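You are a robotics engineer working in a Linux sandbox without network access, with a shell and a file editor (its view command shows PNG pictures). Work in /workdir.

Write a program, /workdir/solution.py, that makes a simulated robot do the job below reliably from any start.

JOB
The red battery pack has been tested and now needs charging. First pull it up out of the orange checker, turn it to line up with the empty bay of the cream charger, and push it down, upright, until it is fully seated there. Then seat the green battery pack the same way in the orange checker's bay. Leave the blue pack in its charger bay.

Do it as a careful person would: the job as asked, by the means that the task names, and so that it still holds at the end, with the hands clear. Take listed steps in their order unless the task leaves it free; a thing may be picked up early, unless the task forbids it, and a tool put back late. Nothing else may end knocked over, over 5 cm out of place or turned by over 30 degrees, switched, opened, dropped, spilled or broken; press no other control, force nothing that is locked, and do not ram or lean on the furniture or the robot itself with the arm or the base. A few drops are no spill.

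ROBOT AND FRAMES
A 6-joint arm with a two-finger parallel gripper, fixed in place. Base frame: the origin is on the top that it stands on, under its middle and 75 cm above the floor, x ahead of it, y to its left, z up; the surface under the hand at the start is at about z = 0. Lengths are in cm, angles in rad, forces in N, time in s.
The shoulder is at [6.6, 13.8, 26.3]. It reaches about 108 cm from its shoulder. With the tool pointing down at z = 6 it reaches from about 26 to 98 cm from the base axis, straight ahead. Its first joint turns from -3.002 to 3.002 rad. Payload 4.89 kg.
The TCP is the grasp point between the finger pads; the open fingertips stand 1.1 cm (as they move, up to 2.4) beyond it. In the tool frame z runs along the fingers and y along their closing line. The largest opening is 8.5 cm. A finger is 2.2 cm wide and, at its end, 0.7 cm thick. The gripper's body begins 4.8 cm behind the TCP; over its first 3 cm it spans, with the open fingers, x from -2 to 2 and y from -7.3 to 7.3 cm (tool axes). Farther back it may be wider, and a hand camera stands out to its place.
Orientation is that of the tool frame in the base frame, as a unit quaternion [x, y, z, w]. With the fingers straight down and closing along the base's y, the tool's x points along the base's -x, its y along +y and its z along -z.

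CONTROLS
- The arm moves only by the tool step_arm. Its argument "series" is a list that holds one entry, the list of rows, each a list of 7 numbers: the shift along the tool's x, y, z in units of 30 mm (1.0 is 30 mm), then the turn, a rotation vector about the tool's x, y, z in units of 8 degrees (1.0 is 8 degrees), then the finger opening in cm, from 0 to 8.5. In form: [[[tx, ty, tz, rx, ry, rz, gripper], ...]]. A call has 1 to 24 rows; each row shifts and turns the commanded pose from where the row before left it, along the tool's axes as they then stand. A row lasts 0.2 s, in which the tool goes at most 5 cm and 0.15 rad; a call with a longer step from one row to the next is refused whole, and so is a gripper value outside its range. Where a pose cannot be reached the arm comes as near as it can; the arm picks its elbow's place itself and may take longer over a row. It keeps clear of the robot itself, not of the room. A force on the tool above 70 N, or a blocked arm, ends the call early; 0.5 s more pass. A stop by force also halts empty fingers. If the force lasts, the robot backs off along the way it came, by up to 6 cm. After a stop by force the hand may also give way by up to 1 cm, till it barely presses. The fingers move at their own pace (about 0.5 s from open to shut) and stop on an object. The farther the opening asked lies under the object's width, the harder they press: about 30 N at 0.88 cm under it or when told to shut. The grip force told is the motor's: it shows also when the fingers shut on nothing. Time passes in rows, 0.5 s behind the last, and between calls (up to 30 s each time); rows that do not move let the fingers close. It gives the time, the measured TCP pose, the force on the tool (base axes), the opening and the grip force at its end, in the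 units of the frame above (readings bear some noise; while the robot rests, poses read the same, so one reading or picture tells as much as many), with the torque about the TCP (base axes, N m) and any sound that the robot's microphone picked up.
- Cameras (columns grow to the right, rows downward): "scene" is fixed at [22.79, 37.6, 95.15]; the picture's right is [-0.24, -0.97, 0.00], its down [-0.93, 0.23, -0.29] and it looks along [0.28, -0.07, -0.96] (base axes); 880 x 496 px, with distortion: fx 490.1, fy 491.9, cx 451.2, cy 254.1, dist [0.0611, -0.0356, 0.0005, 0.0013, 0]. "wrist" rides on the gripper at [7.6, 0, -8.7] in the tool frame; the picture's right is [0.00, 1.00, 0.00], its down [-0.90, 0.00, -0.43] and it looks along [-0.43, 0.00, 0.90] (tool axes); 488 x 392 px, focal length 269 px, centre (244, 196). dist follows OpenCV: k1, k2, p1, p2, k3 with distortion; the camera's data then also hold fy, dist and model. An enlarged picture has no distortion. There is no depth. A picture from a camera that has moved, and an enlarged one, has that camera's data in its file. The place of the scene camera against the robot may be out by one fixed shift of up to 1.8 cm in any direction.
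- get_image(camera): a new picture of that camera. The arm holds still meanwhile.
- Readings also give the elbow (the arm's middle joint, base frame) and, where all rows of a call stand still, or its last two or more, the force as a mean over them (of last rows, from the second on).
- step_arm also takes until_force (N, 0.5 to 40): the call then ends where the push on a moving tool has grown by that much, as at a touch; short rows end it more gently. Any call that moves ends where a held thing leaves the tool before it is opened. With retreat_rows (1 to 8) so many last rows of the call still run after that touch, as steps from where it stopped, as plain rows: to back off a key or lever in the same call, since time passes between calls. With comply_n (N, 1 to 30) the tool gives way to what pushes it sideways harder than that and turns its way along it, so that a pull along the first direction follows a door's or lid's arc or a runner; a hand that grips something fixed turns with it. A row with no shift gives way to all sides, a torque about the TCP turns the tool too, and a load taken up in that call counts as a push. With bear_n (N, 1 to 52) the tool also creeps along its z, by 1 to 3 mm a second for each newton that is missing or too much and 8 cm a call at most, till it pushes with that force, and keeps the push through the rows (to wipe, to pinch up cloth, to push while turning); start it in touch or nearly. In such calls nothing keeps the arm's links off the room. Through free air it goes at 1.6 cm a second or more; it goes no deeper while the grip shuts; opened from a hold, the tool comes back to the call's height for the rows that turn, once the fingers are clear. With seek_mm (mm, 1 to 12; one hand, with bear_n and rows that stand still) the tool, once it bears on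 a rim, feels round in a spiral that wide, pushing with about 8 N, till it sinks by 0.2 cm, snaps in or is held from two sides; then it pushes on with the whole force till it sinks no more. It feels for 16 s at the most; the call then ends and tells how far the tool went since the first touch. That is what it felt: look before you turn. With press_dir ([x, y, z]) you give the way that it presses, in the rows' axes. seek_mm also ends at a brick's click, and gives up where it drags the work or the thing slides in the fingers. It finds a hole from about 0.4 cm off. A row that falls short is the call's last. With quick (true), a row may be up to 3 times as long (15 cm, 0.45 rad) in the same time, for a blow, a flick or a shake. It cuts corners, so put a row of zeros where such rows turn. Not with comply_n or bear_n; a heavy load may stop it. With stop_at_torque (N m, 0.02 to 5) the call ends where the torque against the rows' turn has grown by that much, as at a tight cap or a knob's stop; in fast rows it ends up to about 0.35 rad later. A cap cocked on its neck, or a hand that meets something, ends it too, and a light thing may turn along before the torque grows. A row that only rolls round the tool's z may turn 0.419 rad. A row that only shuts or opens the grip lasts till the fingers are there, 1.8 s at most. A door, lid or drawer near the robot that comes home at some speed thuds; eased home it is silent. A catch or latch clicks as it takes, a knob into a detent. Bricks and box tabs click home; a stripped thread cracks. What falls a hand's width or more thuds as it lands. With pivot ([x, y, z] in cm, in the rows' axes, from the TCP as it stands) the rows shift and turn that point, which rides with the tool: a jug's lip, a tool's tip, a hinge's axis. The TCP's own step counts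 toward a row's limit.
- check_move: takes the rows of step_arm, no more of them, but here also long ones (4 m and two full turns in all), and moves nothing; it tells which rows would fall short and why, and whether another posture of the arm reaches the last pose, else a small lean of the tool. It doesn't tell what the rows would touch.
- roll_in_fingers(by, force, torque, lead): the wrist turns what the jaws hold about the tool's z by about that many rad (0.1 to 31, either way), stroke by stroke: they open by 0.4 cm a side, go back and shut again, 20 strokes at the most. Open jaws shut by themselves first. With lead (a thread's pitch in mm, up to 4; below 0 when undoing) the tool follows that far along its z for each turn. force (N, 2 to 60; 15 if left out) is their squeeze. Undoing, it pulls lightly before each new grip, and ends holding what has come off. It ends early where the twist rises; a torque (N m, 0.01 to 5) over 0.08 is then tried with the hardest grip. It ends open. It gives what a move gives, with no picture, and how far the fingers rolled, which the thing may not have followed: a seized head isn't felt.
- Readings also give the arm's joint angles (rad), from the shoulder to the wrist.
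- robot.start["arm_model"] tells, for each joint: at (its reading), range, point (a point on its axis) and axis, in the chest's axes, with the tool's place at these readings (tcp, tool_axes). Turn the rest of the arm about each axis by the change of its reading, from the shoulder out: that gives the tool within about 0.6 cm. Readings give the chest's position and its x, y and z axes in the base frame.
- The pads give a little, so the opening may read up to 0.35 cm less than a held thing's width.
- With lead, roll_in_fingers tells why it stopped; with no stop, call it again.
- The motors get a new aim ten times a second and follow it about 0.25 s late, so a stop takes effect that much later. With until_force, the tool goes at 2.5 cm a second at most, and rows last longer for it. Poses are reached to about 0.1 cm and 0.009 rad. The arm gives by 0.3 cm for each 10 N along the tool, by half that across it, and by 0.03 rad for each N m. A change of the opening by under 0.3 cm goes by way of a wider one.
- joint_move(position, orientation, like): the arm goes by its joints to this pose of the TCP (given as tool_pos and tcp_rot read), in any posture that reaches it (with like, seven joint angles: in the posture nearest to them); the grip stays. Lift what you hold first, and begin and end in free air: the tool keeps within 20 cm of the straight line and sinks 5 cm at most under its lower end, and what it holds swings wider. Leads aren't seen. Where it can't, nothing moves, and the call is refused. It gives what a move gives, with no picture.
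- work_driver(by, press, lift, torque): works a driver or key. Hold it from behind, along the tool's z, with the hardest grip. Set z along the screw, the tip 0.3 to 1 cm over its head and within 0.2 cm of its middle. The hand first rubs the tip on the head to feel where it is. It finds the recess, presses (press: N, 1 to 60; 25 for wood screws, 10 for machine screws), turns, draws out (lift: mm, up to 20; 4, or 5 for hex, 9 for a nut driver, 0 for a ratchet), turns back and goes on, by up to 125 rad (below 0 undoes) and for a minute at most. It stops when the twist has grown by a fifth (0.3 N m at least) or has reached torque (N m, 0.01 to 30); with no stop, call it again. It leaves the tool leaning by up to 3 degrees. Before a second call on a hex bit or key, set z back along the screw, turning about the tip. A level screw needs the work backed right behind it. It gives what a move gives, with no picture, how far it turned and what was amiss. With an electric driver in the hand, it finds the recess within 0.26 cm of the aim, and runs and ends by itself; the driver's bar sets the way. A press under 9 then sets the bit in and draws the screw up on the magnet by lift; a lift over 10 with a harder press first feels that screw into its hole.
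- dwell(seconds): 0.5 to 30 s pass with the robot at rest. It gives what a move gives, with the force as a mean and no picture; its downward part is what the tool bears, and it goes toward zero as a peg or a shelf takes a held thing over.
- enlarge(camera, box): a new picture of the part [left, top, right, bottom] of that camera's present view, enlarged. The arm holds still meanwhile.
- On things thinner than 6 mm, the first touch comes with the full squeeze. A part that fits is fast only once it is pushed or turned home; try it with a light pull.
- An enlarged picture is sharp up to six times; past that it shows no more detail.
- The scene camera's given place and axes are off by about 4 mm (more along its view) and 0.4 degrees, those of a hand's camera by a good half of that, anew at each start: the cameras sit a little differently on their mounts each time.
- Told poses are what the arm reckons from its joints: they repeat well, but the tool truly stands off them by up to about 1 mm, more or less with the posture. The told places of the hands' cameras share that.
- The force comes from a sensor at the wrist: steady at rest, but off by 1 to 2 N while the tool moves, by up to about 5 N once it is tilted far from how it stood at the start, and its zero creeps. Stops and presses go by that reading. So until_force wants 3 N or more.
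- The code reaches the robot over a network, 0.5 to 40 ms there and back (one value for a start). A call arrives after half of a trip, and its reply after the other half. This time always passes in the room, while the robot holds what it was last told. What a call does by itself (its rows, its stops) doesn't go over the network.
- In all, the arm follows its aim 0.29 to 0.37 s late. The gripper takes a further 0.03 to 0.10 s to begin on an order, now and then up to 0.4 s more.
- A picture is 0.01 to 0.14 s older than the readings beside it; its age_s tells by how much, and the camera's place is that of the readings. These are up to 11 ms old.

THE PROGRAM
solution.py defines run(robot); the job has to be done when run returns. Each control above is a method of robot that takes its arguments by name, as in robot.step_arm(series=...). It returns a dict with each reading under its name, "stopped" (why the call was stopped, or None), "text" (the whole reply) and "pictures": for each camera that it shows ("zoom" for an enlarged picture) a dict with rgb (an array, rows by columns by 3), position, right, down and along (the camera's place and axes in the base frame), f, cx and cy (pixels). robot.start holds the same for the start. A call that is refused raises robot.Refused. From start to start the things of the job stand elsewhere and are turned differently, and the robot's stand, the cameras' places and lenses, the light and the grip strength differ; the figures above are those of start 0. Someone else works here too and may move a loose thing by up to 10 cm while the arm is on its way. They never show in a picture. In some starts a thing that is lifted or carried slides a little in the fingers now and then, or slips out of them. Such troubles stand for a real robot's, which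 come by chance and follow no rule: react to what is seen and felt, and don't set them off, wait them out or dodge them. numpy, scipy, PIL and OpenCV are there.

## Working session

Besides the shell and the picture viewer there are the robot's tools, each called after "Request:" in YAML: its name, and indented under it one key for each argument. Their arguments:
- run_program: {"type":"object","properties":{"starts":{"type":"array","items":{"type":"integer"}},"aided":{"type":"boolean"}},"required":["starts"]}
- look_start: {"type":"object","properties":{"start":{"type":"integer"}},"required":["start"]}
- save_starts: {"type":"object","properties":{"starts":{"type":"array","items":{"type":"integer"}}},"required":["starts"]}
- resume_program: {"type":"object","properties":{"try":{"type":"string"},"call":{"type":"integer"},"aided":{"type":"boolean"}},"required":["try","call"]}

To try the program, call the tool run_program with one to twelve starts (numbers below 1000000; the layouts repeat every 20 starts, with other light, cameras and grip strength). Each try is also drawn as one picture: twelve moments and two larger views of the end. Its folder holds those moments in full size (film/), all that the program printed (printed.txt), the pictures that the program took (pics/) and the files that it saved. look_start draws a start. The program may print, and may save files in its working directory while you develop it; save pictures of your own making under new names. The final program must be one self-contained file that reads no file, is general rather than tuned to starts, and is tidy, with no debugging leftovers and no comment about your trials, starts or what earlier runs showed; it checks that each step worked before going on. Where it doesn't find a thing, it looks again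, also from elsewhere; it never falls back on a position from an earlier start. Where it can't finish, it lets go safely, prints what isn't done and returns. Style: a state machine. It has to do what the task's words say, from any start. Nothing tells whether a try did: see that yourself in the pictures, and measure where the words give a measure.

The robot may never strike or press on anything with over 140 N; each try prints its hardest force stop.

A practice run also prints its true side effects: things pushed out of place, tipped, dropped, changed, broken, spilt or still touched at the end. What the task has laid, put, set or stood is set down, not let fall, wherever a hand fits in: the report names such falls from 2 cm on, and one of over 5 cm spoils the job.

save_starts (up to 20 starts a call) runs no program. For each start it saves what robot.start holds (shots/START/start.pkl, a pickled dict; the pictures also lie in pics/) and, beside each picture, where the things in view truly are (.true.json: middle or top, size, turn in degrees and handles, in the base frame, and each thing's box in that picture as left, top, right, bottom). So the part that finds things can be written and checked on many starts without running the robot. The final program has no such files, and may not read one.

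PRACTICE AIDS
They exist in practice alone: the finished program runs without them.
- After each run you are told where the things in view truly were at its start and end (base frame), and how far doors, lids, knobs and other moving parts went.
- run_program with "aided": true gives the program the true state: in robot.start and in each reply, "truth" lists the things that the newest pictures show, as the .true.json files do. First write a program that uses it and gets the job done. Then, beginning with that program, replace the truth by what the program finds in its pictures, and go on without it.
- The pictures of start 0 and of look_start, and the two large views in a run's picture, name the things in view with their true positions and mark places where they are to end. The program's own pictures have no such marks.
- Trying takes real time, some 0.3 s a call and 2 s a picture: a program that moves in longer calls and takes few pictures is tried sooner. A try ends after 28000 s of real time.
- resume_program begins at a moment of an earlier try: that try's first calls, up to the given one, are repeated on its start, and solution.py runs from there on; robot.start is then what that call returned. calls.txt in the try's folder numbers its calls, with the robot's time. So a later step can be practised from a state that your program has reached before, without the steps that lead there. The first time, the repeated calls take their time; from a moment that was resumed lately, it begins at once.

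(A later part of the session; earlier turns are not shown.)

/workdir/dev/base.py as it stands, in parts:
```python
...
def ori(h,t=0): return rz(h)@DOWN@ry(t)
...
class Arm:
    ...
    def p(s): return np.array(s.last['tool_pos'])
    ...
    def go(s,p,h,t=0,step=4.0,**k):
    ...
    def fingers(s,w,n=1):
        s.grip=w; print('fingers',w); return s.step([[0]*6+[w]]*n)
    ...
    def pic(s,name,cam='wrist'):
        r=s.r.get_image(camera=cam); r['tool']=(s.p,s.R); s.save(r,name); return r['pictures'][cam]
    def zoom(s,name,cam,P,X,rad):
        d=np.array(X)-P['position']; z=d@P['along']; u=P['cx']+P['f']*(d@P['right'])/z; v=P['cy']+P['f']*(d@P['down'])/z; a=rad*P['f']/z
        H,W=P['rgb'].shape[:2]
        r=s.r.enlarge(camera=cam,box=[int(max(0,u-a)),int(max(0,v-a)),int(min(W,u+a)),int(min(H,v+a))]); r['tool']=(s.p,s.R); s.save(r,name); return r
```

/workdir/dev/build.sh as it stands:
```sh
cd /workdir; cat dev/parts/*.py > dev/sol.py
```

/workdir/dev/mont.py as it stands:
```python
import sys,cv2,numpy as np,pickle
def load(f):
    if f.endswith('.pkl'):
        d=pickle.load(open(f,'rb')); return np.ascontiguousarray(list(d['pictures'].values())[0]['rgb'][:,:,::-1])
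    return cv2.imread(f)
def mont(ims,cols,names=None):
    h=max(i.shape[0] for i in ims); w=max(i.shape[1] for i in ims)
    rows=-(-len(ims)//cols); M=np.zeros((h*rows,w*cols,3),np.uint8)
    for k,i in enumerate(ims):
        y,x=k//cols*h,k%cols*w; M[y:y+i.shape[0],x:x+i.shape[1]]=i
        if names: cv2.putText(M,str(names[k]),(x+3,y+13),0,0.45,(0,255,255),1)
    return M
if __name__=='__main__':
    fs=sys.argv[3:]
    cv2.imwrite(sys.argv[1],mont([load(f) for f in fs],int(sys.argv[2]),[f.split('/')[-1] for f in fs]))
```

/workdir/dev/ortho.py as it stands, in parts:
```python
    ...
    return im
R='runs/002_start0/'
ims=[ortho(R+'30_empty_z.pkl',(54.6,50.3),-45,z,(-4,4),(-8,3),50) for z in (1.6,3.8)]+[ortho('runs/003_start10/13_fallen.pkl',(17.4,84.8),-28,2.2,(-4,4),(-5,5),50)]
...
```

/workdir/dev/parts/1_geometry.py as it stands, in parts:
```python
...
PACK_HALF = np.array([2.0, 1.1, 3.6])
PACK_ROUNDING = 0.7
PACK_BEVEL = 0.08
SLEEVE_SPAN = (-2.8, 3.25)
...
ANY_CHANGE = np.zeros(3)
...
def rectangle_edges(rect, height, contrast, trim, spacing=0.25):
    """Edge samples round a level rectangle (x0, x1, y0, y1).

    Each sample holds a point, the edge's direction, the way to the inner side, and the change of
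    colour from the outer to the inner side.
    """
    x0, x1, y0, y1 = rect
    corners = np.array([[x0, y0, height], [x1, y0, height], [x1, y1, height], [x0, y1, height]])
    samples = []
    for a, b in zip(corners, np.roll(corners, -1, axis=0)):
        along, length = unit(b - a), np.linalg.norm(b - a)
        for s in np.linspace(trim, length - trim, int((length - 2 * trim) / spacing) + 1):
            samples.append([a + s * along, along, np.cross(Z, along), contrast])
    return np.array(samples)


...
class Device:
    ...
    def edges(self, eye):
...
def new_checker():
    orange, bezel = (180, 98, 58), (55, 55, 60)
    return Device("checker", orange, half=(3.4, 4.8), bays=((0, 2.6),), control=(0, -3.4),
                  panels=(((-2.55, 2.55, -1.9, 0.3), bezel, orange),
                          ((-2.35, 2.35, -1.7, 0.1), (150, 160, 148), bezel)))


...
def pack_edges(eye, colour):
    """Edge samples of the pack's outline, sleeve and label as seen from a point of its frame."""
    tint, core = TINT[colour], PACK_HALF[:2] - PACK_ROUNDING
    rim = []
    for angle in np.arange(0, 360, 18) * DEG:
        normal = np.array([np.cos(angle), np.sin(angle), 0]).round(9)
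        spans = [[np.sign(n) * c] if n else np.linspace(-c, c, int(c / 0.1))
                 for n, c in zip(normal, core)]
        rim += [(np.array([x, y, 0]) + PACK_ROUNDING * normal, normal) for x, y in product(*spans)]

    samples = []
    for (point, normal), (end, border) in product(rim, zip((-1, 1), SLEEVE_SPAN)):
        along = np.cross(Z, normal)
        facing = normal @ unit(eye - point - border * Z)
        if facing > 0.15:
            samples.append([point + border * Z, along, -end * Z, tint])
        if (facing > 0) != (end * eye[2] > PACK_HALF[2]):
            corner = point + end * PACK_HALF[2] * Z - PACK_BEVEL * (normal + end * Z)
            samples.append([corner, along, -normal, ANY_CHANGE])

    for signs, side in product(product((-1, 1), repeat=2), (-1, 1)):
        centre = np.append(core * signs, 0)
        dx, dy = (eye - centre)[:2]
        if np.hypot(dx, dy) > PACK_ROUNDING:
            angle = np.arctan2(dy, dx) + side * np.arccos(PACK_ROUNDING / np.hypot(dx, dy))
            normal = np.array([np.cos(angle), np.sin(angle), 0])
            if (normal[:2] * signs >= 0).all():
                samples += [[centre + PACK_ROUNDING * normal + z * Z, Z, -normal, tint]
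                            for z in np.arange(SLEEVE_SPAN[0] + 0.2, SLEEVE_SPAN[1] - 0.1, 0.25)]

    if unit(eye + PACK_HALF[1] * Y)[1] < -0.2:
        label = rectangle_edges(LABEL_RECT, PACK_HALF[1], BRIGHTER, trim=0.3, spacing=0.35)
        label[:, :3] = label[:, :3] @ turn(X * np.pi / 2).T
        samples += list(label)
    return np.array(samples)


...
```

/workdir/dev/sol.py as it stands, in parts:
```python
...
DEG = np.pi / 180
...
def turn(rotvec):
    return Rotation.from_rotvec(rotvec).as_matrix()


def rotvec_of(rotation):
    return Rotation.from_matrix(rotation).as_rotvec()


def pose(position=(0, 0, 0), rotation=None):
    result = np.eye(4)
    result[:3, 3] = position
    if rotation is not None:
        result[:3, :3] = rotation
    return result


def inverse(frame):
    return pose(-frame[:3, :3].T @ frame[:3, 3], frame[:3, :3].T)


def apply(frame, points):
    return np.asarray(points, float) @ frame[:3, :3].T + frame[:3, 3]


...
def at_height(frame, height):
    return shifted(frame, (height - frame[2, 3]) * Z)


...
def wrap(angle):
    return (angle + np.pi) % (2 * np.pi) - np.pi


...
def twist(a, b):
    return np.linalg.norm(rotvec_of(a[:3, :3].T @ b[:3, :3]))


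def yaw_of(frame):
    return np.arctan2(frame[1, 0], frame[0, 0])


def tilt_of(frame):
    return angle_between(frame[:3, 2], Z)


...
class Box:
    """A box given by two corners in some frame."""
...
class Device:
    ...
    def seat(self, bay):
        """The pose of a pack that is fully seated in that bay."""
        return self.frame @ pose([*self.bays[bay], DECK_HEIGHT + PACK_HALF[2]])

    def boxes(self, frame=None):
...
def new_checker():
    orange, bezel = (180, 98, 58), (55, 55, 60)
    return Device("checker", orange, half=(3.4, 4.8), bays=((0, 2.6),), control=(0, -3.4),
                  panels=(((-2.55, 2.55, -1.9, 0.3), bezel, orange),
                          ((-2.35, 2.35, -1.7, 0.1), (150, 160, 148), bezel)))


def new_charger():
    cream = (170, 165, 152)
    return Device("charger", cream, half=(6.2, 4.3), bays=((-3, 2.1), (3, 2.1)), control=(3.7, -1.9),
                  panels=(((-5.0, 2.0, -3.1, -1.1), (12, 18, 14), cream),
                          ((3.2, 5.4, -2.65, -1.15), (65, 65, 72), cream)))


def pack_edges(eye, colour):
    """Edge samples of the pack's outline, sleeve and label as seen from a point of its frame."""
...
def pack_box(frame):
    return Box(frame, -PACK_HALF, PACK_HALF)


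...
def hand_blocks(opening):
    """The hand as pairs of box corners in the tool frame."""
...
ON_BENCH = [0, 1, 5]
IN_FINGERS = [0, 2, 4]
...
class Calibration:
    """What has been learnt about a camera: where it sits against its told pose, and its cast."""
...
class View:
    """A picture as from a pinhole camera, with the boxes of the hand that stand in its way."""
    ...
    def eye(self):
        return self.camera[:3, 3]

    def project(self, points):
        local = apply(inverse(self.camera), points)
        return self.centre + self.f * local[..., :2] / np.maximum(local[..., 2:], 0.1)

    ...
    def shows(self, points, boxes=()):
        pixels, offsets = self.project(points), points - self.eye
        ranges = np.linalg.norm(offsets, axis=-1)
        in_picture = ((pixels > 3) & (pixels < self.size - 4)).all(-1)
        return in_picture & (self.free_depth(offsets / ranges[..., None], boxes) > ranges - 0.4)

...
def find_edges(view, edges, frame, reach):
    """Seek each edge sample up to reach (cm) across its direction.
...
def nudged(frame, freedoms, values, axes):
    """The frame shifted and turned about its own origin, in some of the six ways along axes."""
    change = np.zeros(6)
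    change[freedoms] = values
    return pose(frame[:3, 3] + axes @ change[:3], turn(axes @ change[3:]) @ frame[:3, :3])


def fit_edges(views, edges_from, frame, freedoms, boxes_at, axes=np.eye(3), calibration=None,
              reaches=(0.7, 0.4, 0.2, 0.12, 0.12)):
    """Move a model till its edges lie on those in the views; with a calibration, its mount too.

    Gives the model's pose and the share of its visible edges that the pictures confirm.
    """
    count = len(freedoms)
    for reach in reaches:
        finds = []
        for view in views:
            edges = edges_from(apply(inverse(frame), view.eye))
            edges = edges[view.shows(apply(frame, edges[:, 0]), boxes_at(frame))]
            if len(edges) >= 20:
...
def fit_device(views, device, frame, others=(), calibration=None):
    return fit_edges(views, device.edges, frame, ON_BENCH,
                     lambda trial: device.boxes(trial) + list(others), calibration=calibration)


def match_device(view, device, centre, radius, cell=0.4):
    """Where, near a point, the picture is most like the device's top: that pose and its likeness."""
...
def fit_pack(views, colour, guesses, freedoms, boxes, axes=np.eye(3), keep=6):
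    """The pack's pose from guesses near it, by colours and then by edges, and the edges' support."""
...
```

```bash
cd /workdir; cat > dev/util.py <<'E'
import sys,pickle,json,time,os,glob; sys.path.insert(0,'/workdir/dev')
from sol import *
from mont import mont
np.set_printoptions(precision=2,suppress=True,linewidth=200)
def load(f,cal,w=None):
    d=pickle.load(open(f,'rb')); P=list(d['pictures'].values())[0]; tool=pose(*d['tool']); w=d.get('width',w)
    v=View(P,cal,[Box(tool,*b) for b in hand_blocks(w)]); v.truth=d.get('truth'); v.tool=tool; v.name=f.split('/')[-1]; v.w=w
    return v
def draw(v,frame,edges_from,boxes=(),im=None,col=(0,255,255),k=1):
    if im is None: im=cv2.resize(np.ascontiguousarray(v.raw[:,:,::-1]),None,fx=k,fy=k,interpolation=cv2.INTER_CUBIC)
    e=edges_from(apply(inverse(frame),v.eye)); p=apply(frame,e[:,0]); p=p[v.shows(p,boxes)]
    for u in v.project(p): cv2.circle(im,tuple((((u+.5)*k-.5)*16).astype(int).tolist()),10,col,-1,cv2.LINE_AA,4)
    return im
def tpose(t): return pose(t.get('centre',t.get('top')),turn(Z*t['yaw']*DEG))
E
cat > dev/t_wrist.py <<'E'
from util import *
ims=[]
for s in map(int,sys.argv[1:]):
    cal=Calibration(); fs=sorted(glob.glob(f'runs/003_start{s}/*.pkl')); V=[]; w=8.5
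    for f in fs: V.append(load(f,cal,w)); w=V[-1].w
    T=V[0].truth; ck=new_checker(); ch=new_charger()
    tck=at_height(tpose(T[0]),0)@pose([0,-2.6,0]); tch=at_height(tpose(T[1]),0)@pose([-3,-2.1,0])
    red=pack_box(tpose(T[0])); blue=pack_box(tch@pose([-3,2.1,5.2]))
    f,l=match_device(V[0],ck,tck[:2,3]+1,12); t0=time.time()
    ck.frame,sup=fit_device([V[0],V[1],V[4],V[5]],ck,f,[red],cal)
    print(s,'cal',cal.mount[:3,3],rotvec_of(cal.mount[:3,:3])/DEG,round(sup,2),'err',ck.frame[:2,3]-tck[:2,3],round(time.time()-t0,1))
    f,l=match_device(V[2],ch,tch[:2,3]+1,12); ch.frame,sup=fit_device([V[3]],ch,f,[blue]); print('   charger',round(l,2),round(sup,2),ch.seat(1)[:2,3]-T[1]['top'][:2],round(wrap(yaw_of(ch.frame)-yaw_of(tch))/DEG,1))
    if len(ims)<12: ims+=[draw(V[5],ck.frame,ck.edges,ck.boxes()+[red]),draw(V[3],ch.frame,ch.edges,ch.boxes()+[blue])]
    B=ck.boxes()+ch.boxes()+[blue]
    for i,v in enumerate(V):
        col='red' if i<13 else 'green'; t=v.truth[0 if i<13 else 2]; t0=time.time()
        if 'hover_z' in v.name:
            f,sup=fit_pack([v],col,[nudged(tpose(t),ON_BENCH,[.4,-.3,.1],np.eye(3))],ON_BENCH,B)
        elif 'over' in v.name and 'hover' not in v.name or 'lifted' in v.name:
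            g=[v.tool@pose([0,0,z],turn(Y*np.pi)@turn(Z*a)) for z in np.arange(1,6,.5) for a in (0,np.pi)]
            g=[x for x in g if x[:3,0]@tpose(t)[:3,0]>0]
            f,sup=fit_pack([v],col,g,IN_FINGERS,B,v.tool[:3,:3])
        else: continue
        print('    ',v.name,col,round(sup,2),v.tool[:3,:3].T@(f[:3,3]-t['centre']),round(wrap(yaw_of(f)-t['yaw']*DEG)/DEG,1),round(tilt_of(f)/DEG,1),t['tilt'],round(time.time()-t0,1),end=' ')
        if v.name.endswith('_over.pkl'):
            d=ch if i<13 else ck
            f2,sup=fit_device([v],d,d.frame,[blue,pack_box(f)]); print('dev',round(sup,2),f2[:2,3]-d.frame[:2,3],round(twist(f2,d.frame)/DEG,1),end='')
        print()
        if '_z' in v.name and len(ims)<12: ims.append(draw(v,f,lambda e:pack_edges(e,col),B))
cv2.imwrite('dev/a.png',mont(ims[:8],4))
E
python3 dev/t_wrist.py 5 6 1 9
```

```text
5 cal [-0.01 -0.33 -0.07] [-0.08 -0.02 -0.01] 0.97 err [0.05 0.04] 0.2
   charger 0.77 1.0 [0.09 0.13] 0.0
     05_hover_z.pkl red 0.66 [ 0.02 -0.12 -0.  ] -2.0 0.0 0 0.1 
     08_lifted.pkl red 0.41 [ 0.05 -0.02 -0.03] -0.0 1.1 0 0.2 
     09_over.pkl red 0.88 [ 0.04  0.01 -0.08] 0.7 1.3 0 0.2 dev 1.0 [ 0.02 -0.02] 0.2
     10_over_z.pkl red 0.79 [-0.1   0.01  0.17] 0.7 0.7 0 0.2 
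     14_hover_z.pkl green 0.72 [-0.05 -0.03 -0.  ] -2.3 0.0 0 0.1 
     17_lifted.pkl green 0.71 [ 0.14 -0.03 -0.19] 0.6 0.6 1 0.2 
     18_over.pkl green 0.87 [ 0.15  0.01 -0.14] 0.1 0.9 0 0.2 dev 0.92 [-0.05 -0.04] 0.3
     19_over_z.pkl green 0.81 [0.04 0.01 0.05] 0.1 0.5 0 0.2 
6 cal [-0.06 -0.17 -0.04] [-0.16  0.07  0.04] 0.97 err [ 0.03 -0.03] 0.2
   charger 0.74 1.0 [ 0.11 -0.02] 0.0
     05_hover_z.pkl red 0.63 [0.04 0.02 0.  ] 2.4 0.0 0 0.1 
     08_lifted.pkl red 0.6 [ 0.09 -0.05 -0.15] -0.1 1.1 0 0.1 
     09_over.pkl red 0.59 [ 0.26  0.03 -0.6 ] 0.0 3.2 1 0.2 dev 1.0 [ 0.   -0.01] 0.2
     10_over_z.pkl red 0.63 [ 0.33  0.03 -0.56] 0.0 2.0 1 0.2 
     14_hover_z.pkl green 0.72 [-0.03 -0.09  0.  ] -2.1 0.0 0 0.1 
     17_lifted.pkl green 0.7 [ 0.08  0.05 -0.1 ] -0.1 0.9 1 0.2 
     18_over.pkl green 0.72 [-0.15  0.08  0.52] 0.0 1.3 1 0.2 dev 0.97 [0.   0.04] 0.2
     19_over_z.pkl green 0.7 [-0.18  0.08  0.48] 0.0 0.5 1 0.2 
1 cal [ 0.05 -0.06 -0.33] [-0.53  0.17  0.08] 0.97 err [ 0.06 -0.02] 0.2
   charger 0.77 1.0 [ 0.11 -0.03] -0.1
     05_hover_z.pkl red 0.61 [ 0.11 -0.03  0.  ] -2.6 0.0 0 0.1 
     08_lifted.pkl red 0.7 [-0.03  0.04 -0.03] 0.1 2.8 0 0.2 
     09_over.pkl red 0.67 [-0.07  0.02 -0.02] 0.2 3.4 0 0.2 dev 1.0 [-0.05  0.01] 0.2
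     10_over_z.pkl red 0.73 [ 0.18  0.02 -0.22] 0.2 1.5 0 0.2 
9 cal [ 0.11 -0.02  0.16] [-0.08  0.02 -0.01] 0.96 err [0.08 0.1 ] 0.2
   charger 0.7 0.99 [0.06 0.22] -0.2
     05_hover_z.pkl red 0.62 [ 0.07 -0.13 -0.  ] -2.0 0.0 0 0.1 
     08_lifted.pkl red 0.62 [ 0.24  0.02 -0.3 ] 0.1 1.0 1 0.2 
     09_over.pkl red 0.77 [ 0.09  0.01 -0.31] -0.5 2.0 1 0.2 dev 1.0 [ 0.06 -0.05] 0.5
     10_over_z.pkl red 0.69 [ 0.07  0.01 -0.31] -0.5 2.3 1 0.2 
     14_hover_z.pkl green 0.74 [-0.1  -0.06  0.  ] -2.4 0.0 0 0.1 
     17_lifted.pkl green 0.86 [-0.11  0.02  0.  ] -0.2 0.8 1 0.2 
     18_over.pkl green 0.72 [ 0.17  0.04 -0.27] -0.3 0.6 1 0.1 dev 0.97 [0.03 0.  ] 0.1
     19_over_z.pkl green 0.63 [ 0.35  0.04 -0.6 ] -0.3 0.4 1 0.1 
```

View /workdir/dev/a.png

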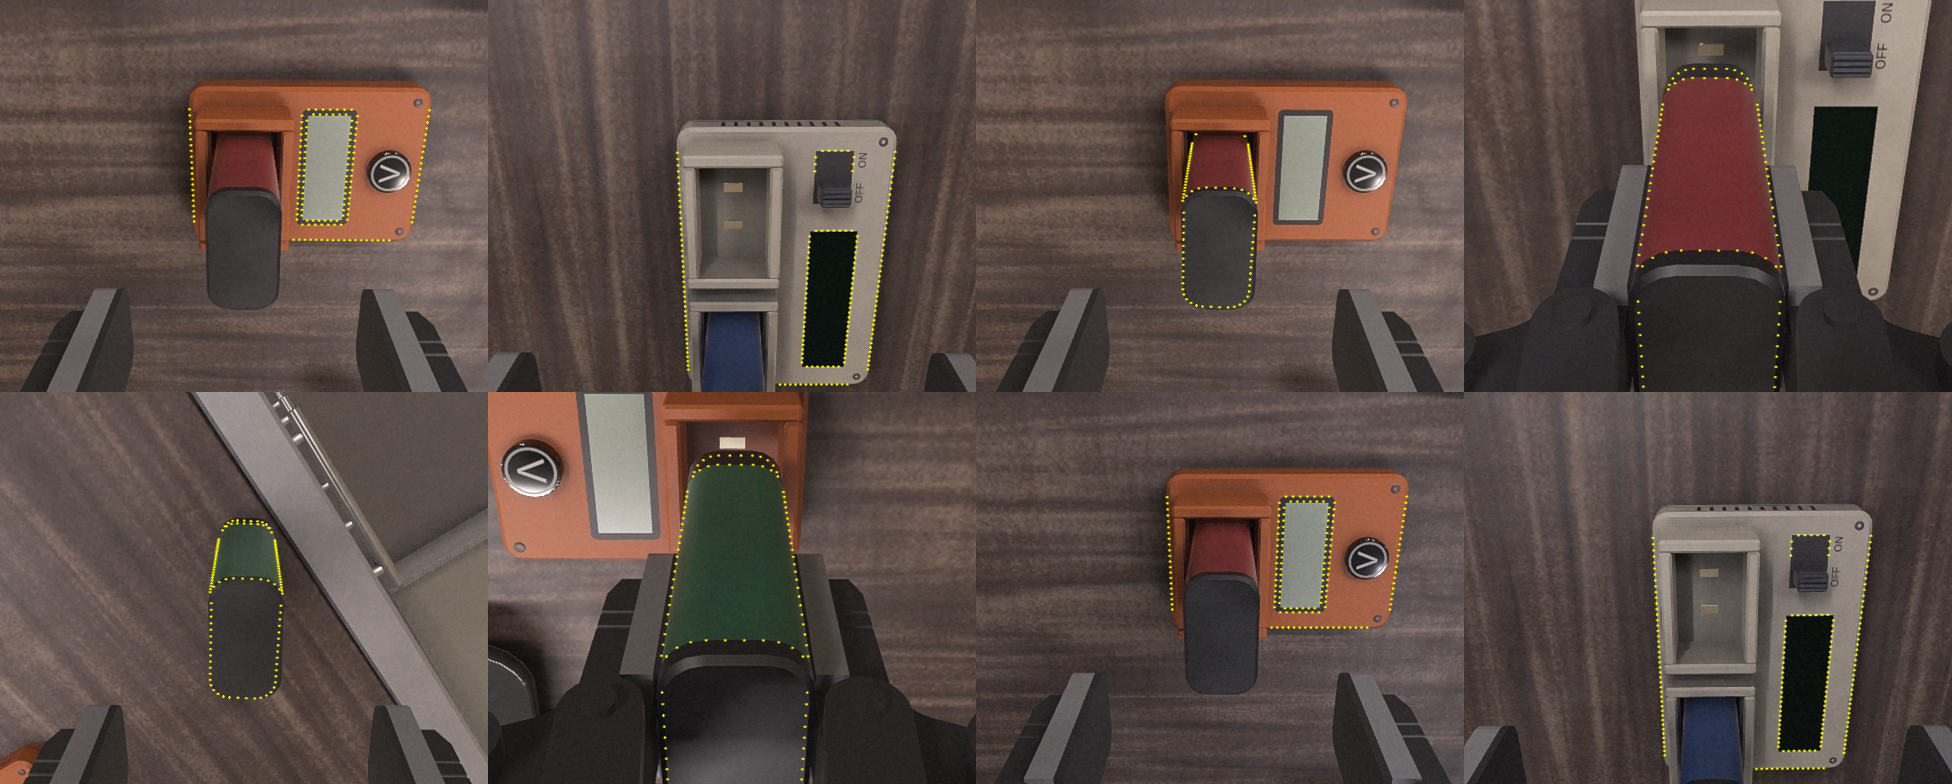

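```bash
cd /workdir; cat dev/base.py > solution.py; cat >> solution.py <<'E'
import builtins
LOG=open('log.txt','w')
def print(*a): builtins.print(*a,file=LOG,flush=True)
def run(robot):
    a=Arm(robot); T=robot.start['truth']; red,bay,green=T[:3]
    def both(nm,X,r):
        a.fingers(8.5,2); P=a.pic(nm); a.zoom(nm+'_z','wrist',P,X,r)
    X=red['centre']
    a.go([X[0],X[1],30],0)
    for h in (0,90,180):
        a.go([X[0],X[1],13],np.radians(red['yaw']+h)); both('ck',[X[0],X[1],2],8)
    X=np.array(green['centre'])
    for h,t in ((90,0),(180,0),(270,0),(135,0),(90,25),(135,25),(180,25)):
        h=np.radians(green['yaw']+h); t=-np.radians(t)
        a.go(X+[0,0,3]-ori(h,t)[:,2]*4,h,t); both('green',X+[0,0,1],4)
    a.go([X[0],X[1],20],h)
E
```

```text
(no output)
```

Request:
run_program:
  starts: [4]
  aided: true

```text
start 4: the program ran to its end; ended at 44 s after 42 calls; force stops 0; side effects: none; picture: runs/005_start4/film.png
truly, at the start (base frame, cm): battery pack middle [65.2, 53.9, 5.2], turned -45.0 degrees; second charger bay top [85.0, 45.1, 1.6], turned -135.0 degrees; battery pack middle [43.9, 47.3, 3.6], turned -77.0 degrees; checker bay top [65.2, 53.9, 1.6], turned -45.0 degrees; fume extractor switch middle [52.0, -23.0, 15.2], slid to 0.0 (shut 0.0, open 1.0); soldering iron middle [53.1, 0.6, 4.2], turned -135.0 degrees; brass wool middle [50.2, -8.5, 2.0], slid to -0.0 (shut 0.0, open 1.0); fan rotor middle [51.6, -23.3, 8.1], turned to 0.0 degrees (shut 0.0, open 360.0); soldering station switch middle [68.2, 4.6, 9.4], slid to 0.0 (shut 0.0, open 1.0); brass wool tip cleaner middle [50.2, -8.5, 1.4], turned -135.0 degrees; iron stand middle [52.3, 1.4, 2.9], turned -135.0 degrees; fume extractor middle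 [51.6, -23.3, 7.3], turned -135.0 degrees; green motor driver board middle [35.0, -0.3, 2.5], turned -135.0 degrees; screw terminal middle [44.4, -12.2, 0.5], turned -102.0 degrees; wire offcut middle [39.8, -8.1, 0.1], turned 29.0 degrees; sprung jaw of the board holder middle [32.3, -3.0, 1.9], slid to 0.38 (shut 0.0, open 1.4)
truly, at the end (base frame, cm): battery pack middle [65.2, 53.9, 5.2], turned -45.0 degrees; second charger bay top [85.0, 45.1, 1.6], turned -135.0 degrees; battery pack middle [43.9, 47.3, 3.6], turned -77.0 degrees; checker bay top [65.2, 53.9, 1.6], turned -45.0 degrees; checker button middle [60.9, 49.7, 1.8], slid to -0.0 (shut 0.0, open 0.2); pack checker middle [63.3, 52.1, 1.9], turned -45.0 degrees; bench scale middle [66.8, 30.1, 0.9], turned -135.0 degrees; iron cord middle [53.5, 15.8, 0.7]; charger switch middle [81.7, 47.5, 2.2], slid to 0.0 (shut 0.0, open 1.0); flux brush middle [64.9, 16.5, 0.4], turned -53.0 degrees
truly, parts that move: fume extractor switch slides from 0 (shut) to 10 (open) mm: 0 at the start, 0 to 0 on the way, 0 at the end; brass wool slides from 0 (shut) to 10 (open) mm: -0 at the start, -0 to -0 on the way, -0 at the end; fan rotor turns from 0 (shut) to 360 (open) degrees: 0 at the start, 0 to 0 on the way, 0 at the end; soldering station switch slides from 0 (shut) to 10 (open) mm: 0 at the start, 0 to 0 on the way, 0 at the end; sprung jaw of the board holder slides from 0 (shut) to 14 (open) mm: 3.8 at the start, 3.8 to 3.8 on the way, 3.8 at the end; checker button slides from 0 (shut) to 2 (open) mm: -0 at the start, -0 to -0 on the way, -0 at the end; charger switch slides from 0 (shut) to 10 (open) mm: 0 at the start, 0 to 0 on the way, 0 at the end; bench scale tare button slides from 0 (shut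) to 2 (open) mm: -0 at the start, -0 to -0 on the way, -0 at the end
```

```bash
cd /workdir; python3 dev/mont.py dev/a.png 4 runs/005_start4/*green_z.pkl
```

```text
(no output)
```

View /workdir/dev/a.png

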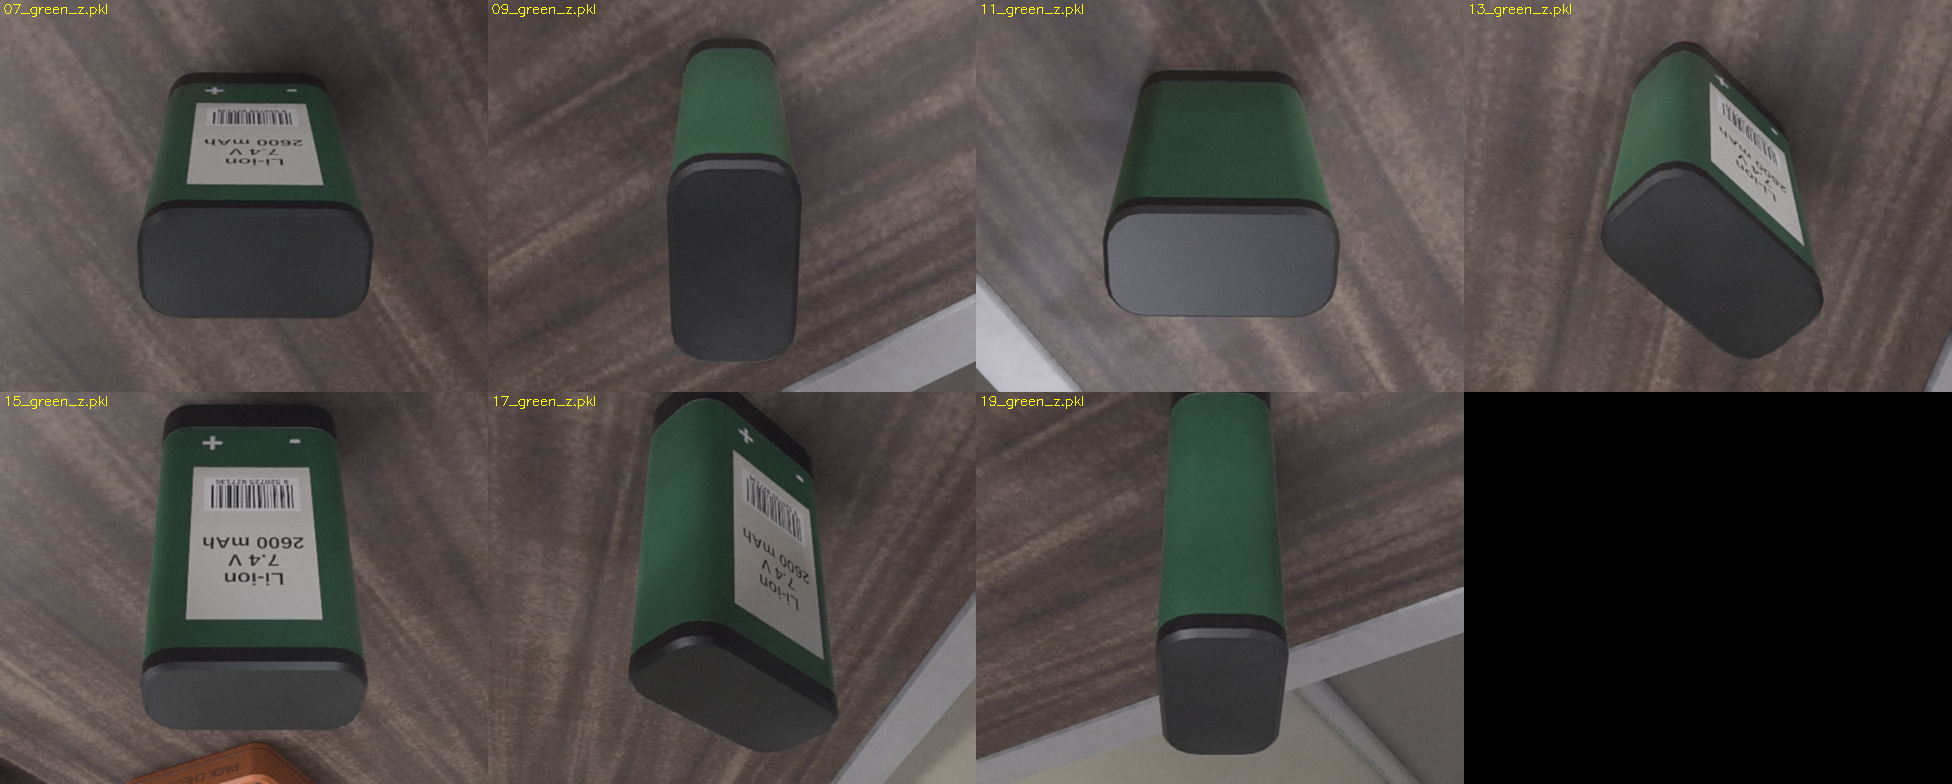

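```bash
cd /workdir; python3 - <<'E'
p='dev/parts/1_geometry.py'; s=open(p).read()
old=s[s.index("        if (facing > 0) != (end * eye[2]"):s.index("    for signs, side in product(product")]
new='''        shoulder = point + end * (PACK_HALF[2] - PACK_BEVEL) * Z
        bevel_shows = (normal + end * Z) @ (eye - shoulder) > 0
        if bevel_shows != (facing > 0):
            samples.append([shoulder, along, -normal, ANY_CHANGE])
        elif bevel_shows != (end * eye[2] > PACK_HALF[2]):
            samples.append([shoulder + PACK_BEVEL * (end * Z - normal), along, -normal, ANY_CHANGE])

'''
s=s.replace(old,new).replace("int(c / 0.1))","round(c / 0.1))").replace("PACK_BEVEL = 0.08","PACK_BEVEL = 0.12")
s=s.replace("np.arange(SLEEVE_SPAN[0] + 0.2, SLEEVE_SPAN[1] - 0.1, 0.25)","np.linspace(SLEEVE_SPAN[0] + 0.2, SLEEVE_SPAN[1] - 0.2, 20)").replace("int((length - 2 * trim) / spacing) + 1","round((length - 2 * trim) / spacing) + 1")
open(p,'w').write(s)
E
sh dev/build.sh; cat > dev/t_dims.py <<'E'
from util import *
import sol
def setd(d):
    sol.PACK_HALF=np.array([d[0],d[1],3.6]); sol.PACK_ROUNDING=d[2]; sol.PACK_BEVEL=d[3]; sol.SLEEVE_SPAN=(d[4],d[5]); sol.LABEL_RECT=(-d[6],d[6],d[7],d[8])
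for R,ckp,gp in (('005_start4','*ck*','*green_z*'),('002_start0','[01][0-9]_red*','*green_z*')):
    d=np.array([2,1.1,.7,.12,-2.8,3.1,1.27,-1.33,2.6]); setd(d)
    cal=Calibration(); V=[load(f,cal,8.5) for f in sorted(glob.glob(f'runs/{R}/{ckp}.pkl'))]; G=[load(f,cal,8.5) for f in sorted(glob.glob(f'runs/{R}/{gp}.pkl'))]
    T=V[0].truth; ck=new_checker(); tck=at_height(tpose(T[0]),0)@pose([0,-2.6,0])
    ck.frame,sup=fit_device(V,ck,tck,[pack_box(tpose(T[0]))],cal); print('cal',cal.mount[:3,3],rotvec_of(cal.mount[:3,:3])/DEG,sup,ck.frame[:2,3]-tck[:2,3])
    # residual per checker edge
    acc={}
    for v in V:
        e=ck.edges(apply(inverse(ck.frame),v.eye)); e=e[v.shows(apply(ck.frame,e[:,0]),ck.boxes()+[pack_box(tpose(T[0]))])]
        px,ac,m=find_edges(v,e,ck.frame,.12); p0=v.project(apply(ck.frame,e[:,0])); sc=((v.project(apply(ck.frame,e[:,0]+.01*e[:,2]))-p0)*ac).sum(1)/.01
        r=((px-p0)*ac).sum(1)/sc
        for k,x in zip(e,r): acc.setdefault((tuple(k[2,:2].round().astype(int).tolist()),round(float(k[0]@np.abs(k[2])),2)),[]).append(x)
    print({k:round(float(np.median(x)),3) for k,x in sorted(acc.items())})
    F=tpose(T[2]); x=np.r_[d,0,0,0,cal.mount[:3,3]]; M=cal.mount.copy()
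    def put(x):
        setd(x[:9]); cal.mount=pose(x[12:15],M[:3,:3]); return nudged(F,ON_BENCH,x[9:12],np.eye(3))
    for it in range(12):
        J=[];r=[]
        for v in G:
            f=put(x); eye=apply(inverse(f),v.eye); e=pack_edges(eye,'green'); ok=v.shows(apply(f,e[:,0])); e=e[ok]
            px,ac,m=find_edges(v,e,f,.25 if it<5 else .1); r0=((v.project(apply(f,e[:,0]))-px)*ac).sum(1); w=m/np.sqrt(1+(r0/(3 if it<5 else .7))**2); cols=[]
            for k in range(len(x)):
                y=x.copy(); y[k]+=1e-6; f=put(y); e2=pack_edges(eye,'green')[ok]
                cols.append((((v.project(apply(f,e2[:,0]))-px)*ac).sum(1)-r0)/1e-6*w)
            J.append(np.array(cols).T); r.append(r0*w)
        J=np.vstack(J); r=np.concatenate(r); x-=np.linalg.solve(J.T@J+np.eye(len(x))*30,J.T@r)
    print(np.round(x,3).tolist(),r.std())
E
python3 dev/t_dims.py
```

```text
cal [-0.06 -0.12  0.36] [-0.44  0.05  0.04] 0.9826530612244898 [0.01 0.06]
{((-1, 0), 2.35): 0.037, ((-1, 0), 2.55): 0.007, ((-1, 0), 3.4): -0.008, ((0, -1), 0.1): 0.037, ((0, -1), 0.3): 0.005, ((0, -1), 4.8): -0.008, ((0, 1), -4.8): -0.011, ((0, 1), -1.9): 0.007, ((0, 1), -1.7): 0.036, ((1, 0), -3.4): -0.005, ((1, 0), -2.55): -0.001, ((1, 0), -2.35): 0.03}
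[2.003, 1.102, 0.732, 0.074, -2.7, 3.186, 1.209, -1.418, 2.59, 0.033, 0.083, -0.009, -0.069, -0.104, 0.37] 0.4039676293466367
cal [ 0.06  0.05 -0.17] [-0.33 -0.17 -0.09] 0.9672131147540983 [-0.02  0.01]
{((-1, 0), 2.35): 0.044, ((-1, 0), 2.55): 0.006, ((-1, 0), 3.4): -0.006, ((0, -1), 0.1): 0.042, ((0, -1), 0.3): 0.002, ((0, -1), 4.8): 0.002, ((0, 1), -4.8): -0.011, ((0, 1), -1.9): 0.004, ((0, 1), -1.7): 0.041, ((1, 0), -3.4): -0.0, ((1, 0), -2.55): -0.007, ((1, 0), -2.35): 0.034}
[2.03, 1.122, 0.749, -0.029, -2.793, 3.221, 1.237, -1.515, 2.608, 0.032, -0.006, -0.003, 0.055, 0.068, -0.584] 0.2778067457792289
```

```bash
cd /workdir; sed -i -e 's/^PACK_ROUNDING = .*/PACK_ROUNDING = 0.72/' -e 's/^PACK_BEVEL = .*/PACK_BEVEL = 0.08/' -e 's/^SLEEVE_SPAN = .*/SLEEVE_SPAN = (-2.7, 3.2)/' -e 's/^LABEL_RECT = .*/LABEL_RECT = (-1.2, 1.2, -1.4, 2.6)/' -e 's/(-2.35, 2.35, -1.7, 0.1)/(-2.31, 2.31, -1.66, 0.06)/' dev/parts/1_geometry.py; sh dev/build.sh; python3 dev/t_wrist.py 5 6 1 9 2 | cut -c1-110
```

```text
5 cal [-0.01 -0.33 -0.04] [-0.07 -0.02 -0.01] 0.98 err [0.06 0.05] 0.2
   charger 0.77 1.0 [0.09 0.12] -0.0
     05_hover_z.pkl red 0.89 [ 0.02 -0.08 -0.  ] -0.0 0.0 0 0.1 
     08_lifted.pkl red 0.55 [ 0.03 -0.02  0.08] -0.0 0.0 0 0.3 
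     09_over.pkl red 0.92 [-0.02  0.01  0.07] 0.7 0.3 0 0.3 dev 1.0 [ 0.03 -0.02] 0.2
     10_over_z.pkl red 0.89 [-0.15  0.01  0.29] 0.7 0.5 0 0.2 
     14_hover_z.pkl green 0.97 [-0.01  0.01 -0.  ] -0.4 0.0 0 0.1 
     17_lifted.pkl green 0.78 [ 0.03 -0.03  0.  ] 0.6 0.4 1 0.3 
     18_over.pkl green 0.88 [-0.08  0.01  0.32] 0.1 1.1 0 0.3 dev 0.91 [-0.05 -0.03] 0.3
     19_over_z.pkl green 0.91 [0.03 0.01 0.12] 0.1 0.4 0 0.2 
6 cal [-0.06 -0.17 -0.01] [-0.16  0.07  0.04] 0.97 err [ 0.03 -0.03] 0.2
   charger 0.73 1.0 [ 0.11 -0.02] -0.0
     05_hover_z.pkl red 0.83 [ 0.04 -0.03  0.  ] 0.1 0.0 0 0.1 
     08_lifted.pkl red 0.67 [ 0.16 -0.05 -0.21] -0.1 0.5 0 0.1 
     09_over.pkl red 0.62 [ 0.09  0.03 -0.05] -0.0 0.4 1 0.2 dev 1.0 [ 0.   -0.01] 0.1
     10_over_z.pkl red 0.74 [ 0.09  0.03 -0.05] -0.0 0.4 1 0.2 
     14_hover_z.pkl green 0.94 [-0.02 -0.04  0.  ] 0.1 0.0 0 0.1 
     17_lifted.pkl green 0.84 [-0.01  0.05  0.09] -0.1 0.2 1 0.2 
     18_over.pkl green 0.83 [-0.06  0.08  0.28] 0.0 0.4 1 0.2 dev 0.97 [-0.    0.04] 0.1
     19_over_z.pkl green 0.72 [-0.16  0.08  0.47] 0.0 1.1 1 0.2 
1 cal [ 0.05 -0.06 -0.31] [-0.53  0.18  0.08] 0.97 err [ 0.05 -0.02] 0.2
   charger 0.78 1.0 [ 0.11 -0.03] -0.1
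     05_hover_z.pkl red 0.86 [ 0.1   0.01 -0.  ] -0.4 0.0 0 0.1 
     08_lifted.pkl red 0.78 [-0.08  0.04  0.16] 0.1 2.1 0 0.2 
     09_over.pkl red 0.75 [-0.11  0.02  0.15] 0.2 2.6 0 0.2 dev 1.0 [-0.05  0.01] 0.1
     10_over_z.pkl red 0.66 [-0.05  0.02  0.13] 0.2 1.9 0 0.2 
9 cal [ 0.11 -0.02  0.2 ] [-0.06  0.01 -0.01] 0.96 err [0.08 0.1 ] 0.2
   charger 0.7 0.99 [0.06 0.21] -0.2
     05_hover_z.pkl red 0.82 [ 0.06 -0.08 -0.  ] 0.2 0.0 0 0.1 
     08_lifted.pkl red 0.75 [0.07 0.02 0.09] 0.1 0.8 1 0.2 
     09_over.pkl red 0.82 [-0.14  0.01  0.14] -0.5 0.3 1 0.2 dev 1.0 [ 0.06 -0.04] 0.4
     10_over_z.pkl red 0.89 [-0.14  0.01  0.14] -0.5 0.3 1 0.2 
     14_hover_z.pkl green 0.96 [-0.1  -0.02  0.  ] -0.4 0.0 0 0.1 
     17_lifted.pkl green 0.91 [-0.17  0.02  0.15] -0.2 0.1 1 0.2 
     18_over.pkl green 0.83 [-0.03  0.04  0.02] -0.3 1.2 1 0.1 dev 0.97 [0.02 0.01] 0.1
     19_over_z.pkl green 0.66 [ 0.28  0.04 -0.56] -0.3 0.6 1 0.1 
2 cal [ 0.07  0.14 -0.05] [-0.17  0.02 -0.01] 0.98 err [0.04 0.09] 0.2
   charger 0.76 1.0 [0.06 0.13] 0.0
     05_hover_z.pkl red 0.79 [ 0.05 -0.1   0.  ] -0.0 0.0 0 0.1 
     08_lifted.pkl red 0.57 [ 0.38  0.04 -0.5 ] 0.2 1.0 1 0.2 
     09_over.pkl red 0.8 [-0.07 -0.03  0.28] -0.2 0.6 0 0.2 dev 1.0 [0. 0.] 0.1
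     10_over_z.pkl red 0.84 [-0.07 -0.03  0.29] -0.2 0.5 0 0.2 
     14_hover_z.pkl green 0.97 [ 0.01 -0.09 -0.  ] -0.4 0.0 0 0.1 
     17_lifted.pkl green 0.69 [ 0.34 -0.01 -0.5 ] 0.2 1.3 0 0.2 
     18_over.pkl green 0.85 [-0.14 -0.03  0.46] -0.2 1.0 0 0.2 dev 0.94 [-0.06 -0.04] 0.2
     19_over_z.pkl green 0.79 [ 0.02 -0.03  0.15] -0.2 0.2 0 0.2 
```

```bash
cd /workdir; cat > dev/t_hand.py <<'E'
from util import *
ims=[];E=[]
for s in range(1,11):
    cal=Calibration(); fs=sorted(glob.glob(f'runs/003_start{s}/*.pkl')); V=[]; w=8.5
    for f in fs: V.append(load(f,cal,w)); w=V[-1].w
    T=V[0].truth; ck=new_checker(); ch=new_charger()
    tck=at_height(tpose(T[0]),0)@pose([0,-2.6,0]); ch.frame=tch=at_height(tpose(T[1]),0)@pose([-3,-2.1,0])
    red=pack_box(tpose(T[0])); blue=pack_box(tch@pose([-3,2.1,5.2]))
    ck.frame,sup=fit_device([V[0],V[1],V[4],V[5]],ck,tck,[red],cal)
    B=ck.boxes()+ch.boxes()+[blue]
    for i,v in enumerate(V):
        col='red' if i<13 else 'green'; t=v.truth[0 if i<13 else 2]
        if v.w>1.5 and ('over' in v.name and 'hover' not in v.name or 'lifted' in v.name):
            g=[v.tool@pose([0,0,z],turn(Y*np.pi)@turn(Z*a)) for z in np.arange(1,6,.5) for a in (0,np.pi)]
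            g=[x for x in g if x[:3,0]@tpose(t)[:3,0]>0]
            f,sup=fit_pack([v],col,g,IN_FINGERS,B,v.tool[:3,:3]); e=v.tool[:3,:3].T@(f[:3,3]-t['centre']); E.append([*e,tilt_of(f)/DEG,sup])
            if abs(e[2])>.3:
                print(s,v.name,round(sup,2),e)
                ims.append(draw(v,f,lambda e:pack_edges(e,col),B,k=4)[560:1400,750:1200] if '_z' not in v.name else draw(v,f,lambda e:pack_edges(e,col),B,k=2)[:,260:710])
print(np.mean(E,0),np.std(E,0),np.abs(E).max(0),np.min(E,0))
if ims: cv2.imwrite('dev/a.png',mont(ims[:4],4))
E
python3 dev/t_hand.py
```

```text
2 08_lifted.pkl 0.57 [ 0.38  0.04 -0.5 ]
2 17_lifted.pkl 0.69 [ 0.34 -0.01 -0.5 ]
2 18_over.pkl 0.85 [-0.14 -0.03  0.46]
3 08_lifted.pkl 0.59 [ 0.24 -0.02 -0.59]
3 19_over_z.pkl 0.65 [-0.32  0.08  0.65]
4 08_lifted.pkl 0.73 [-0.37 -0.01  0.42]
4 09_over.pkl 0.43 [ 0.69  0.09 -4.23]
4 10_over_z.pkl 0.39 [ 0.78  0.09 -2.77]
5 18_over.pkl 0.88 [-0.08  0.01  0.32]
6 19_over_z.pkl 0.72 [-0.16  0.08  0.47]
7 08_lifted.pkl 0.53 [ 0.25  0.03 -0.36]
8 10_over_z.pkl 0.81 [-0.11  0.02  0.45]
8 18_over.pkl 0.7 [-0.29 -0.02  0.71]
8 19_over_z.pkl 0.68 [-0.29 -0.02  0.71]
9 19_over_z.pkl 0.67 [ 0.28  0.04 -0.57]
10 08_lifted.pkl 0.58 [-0.58 -0.08  0.54]
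[-0.    0.01 -0.03  1.63  0.75] [0.24 0.04 0.81 3.3  0.13] [ 0.78  0.1   4.23 20.91  0.96] [-0.58 -0.1  -4.23  0.04  0.39]
```

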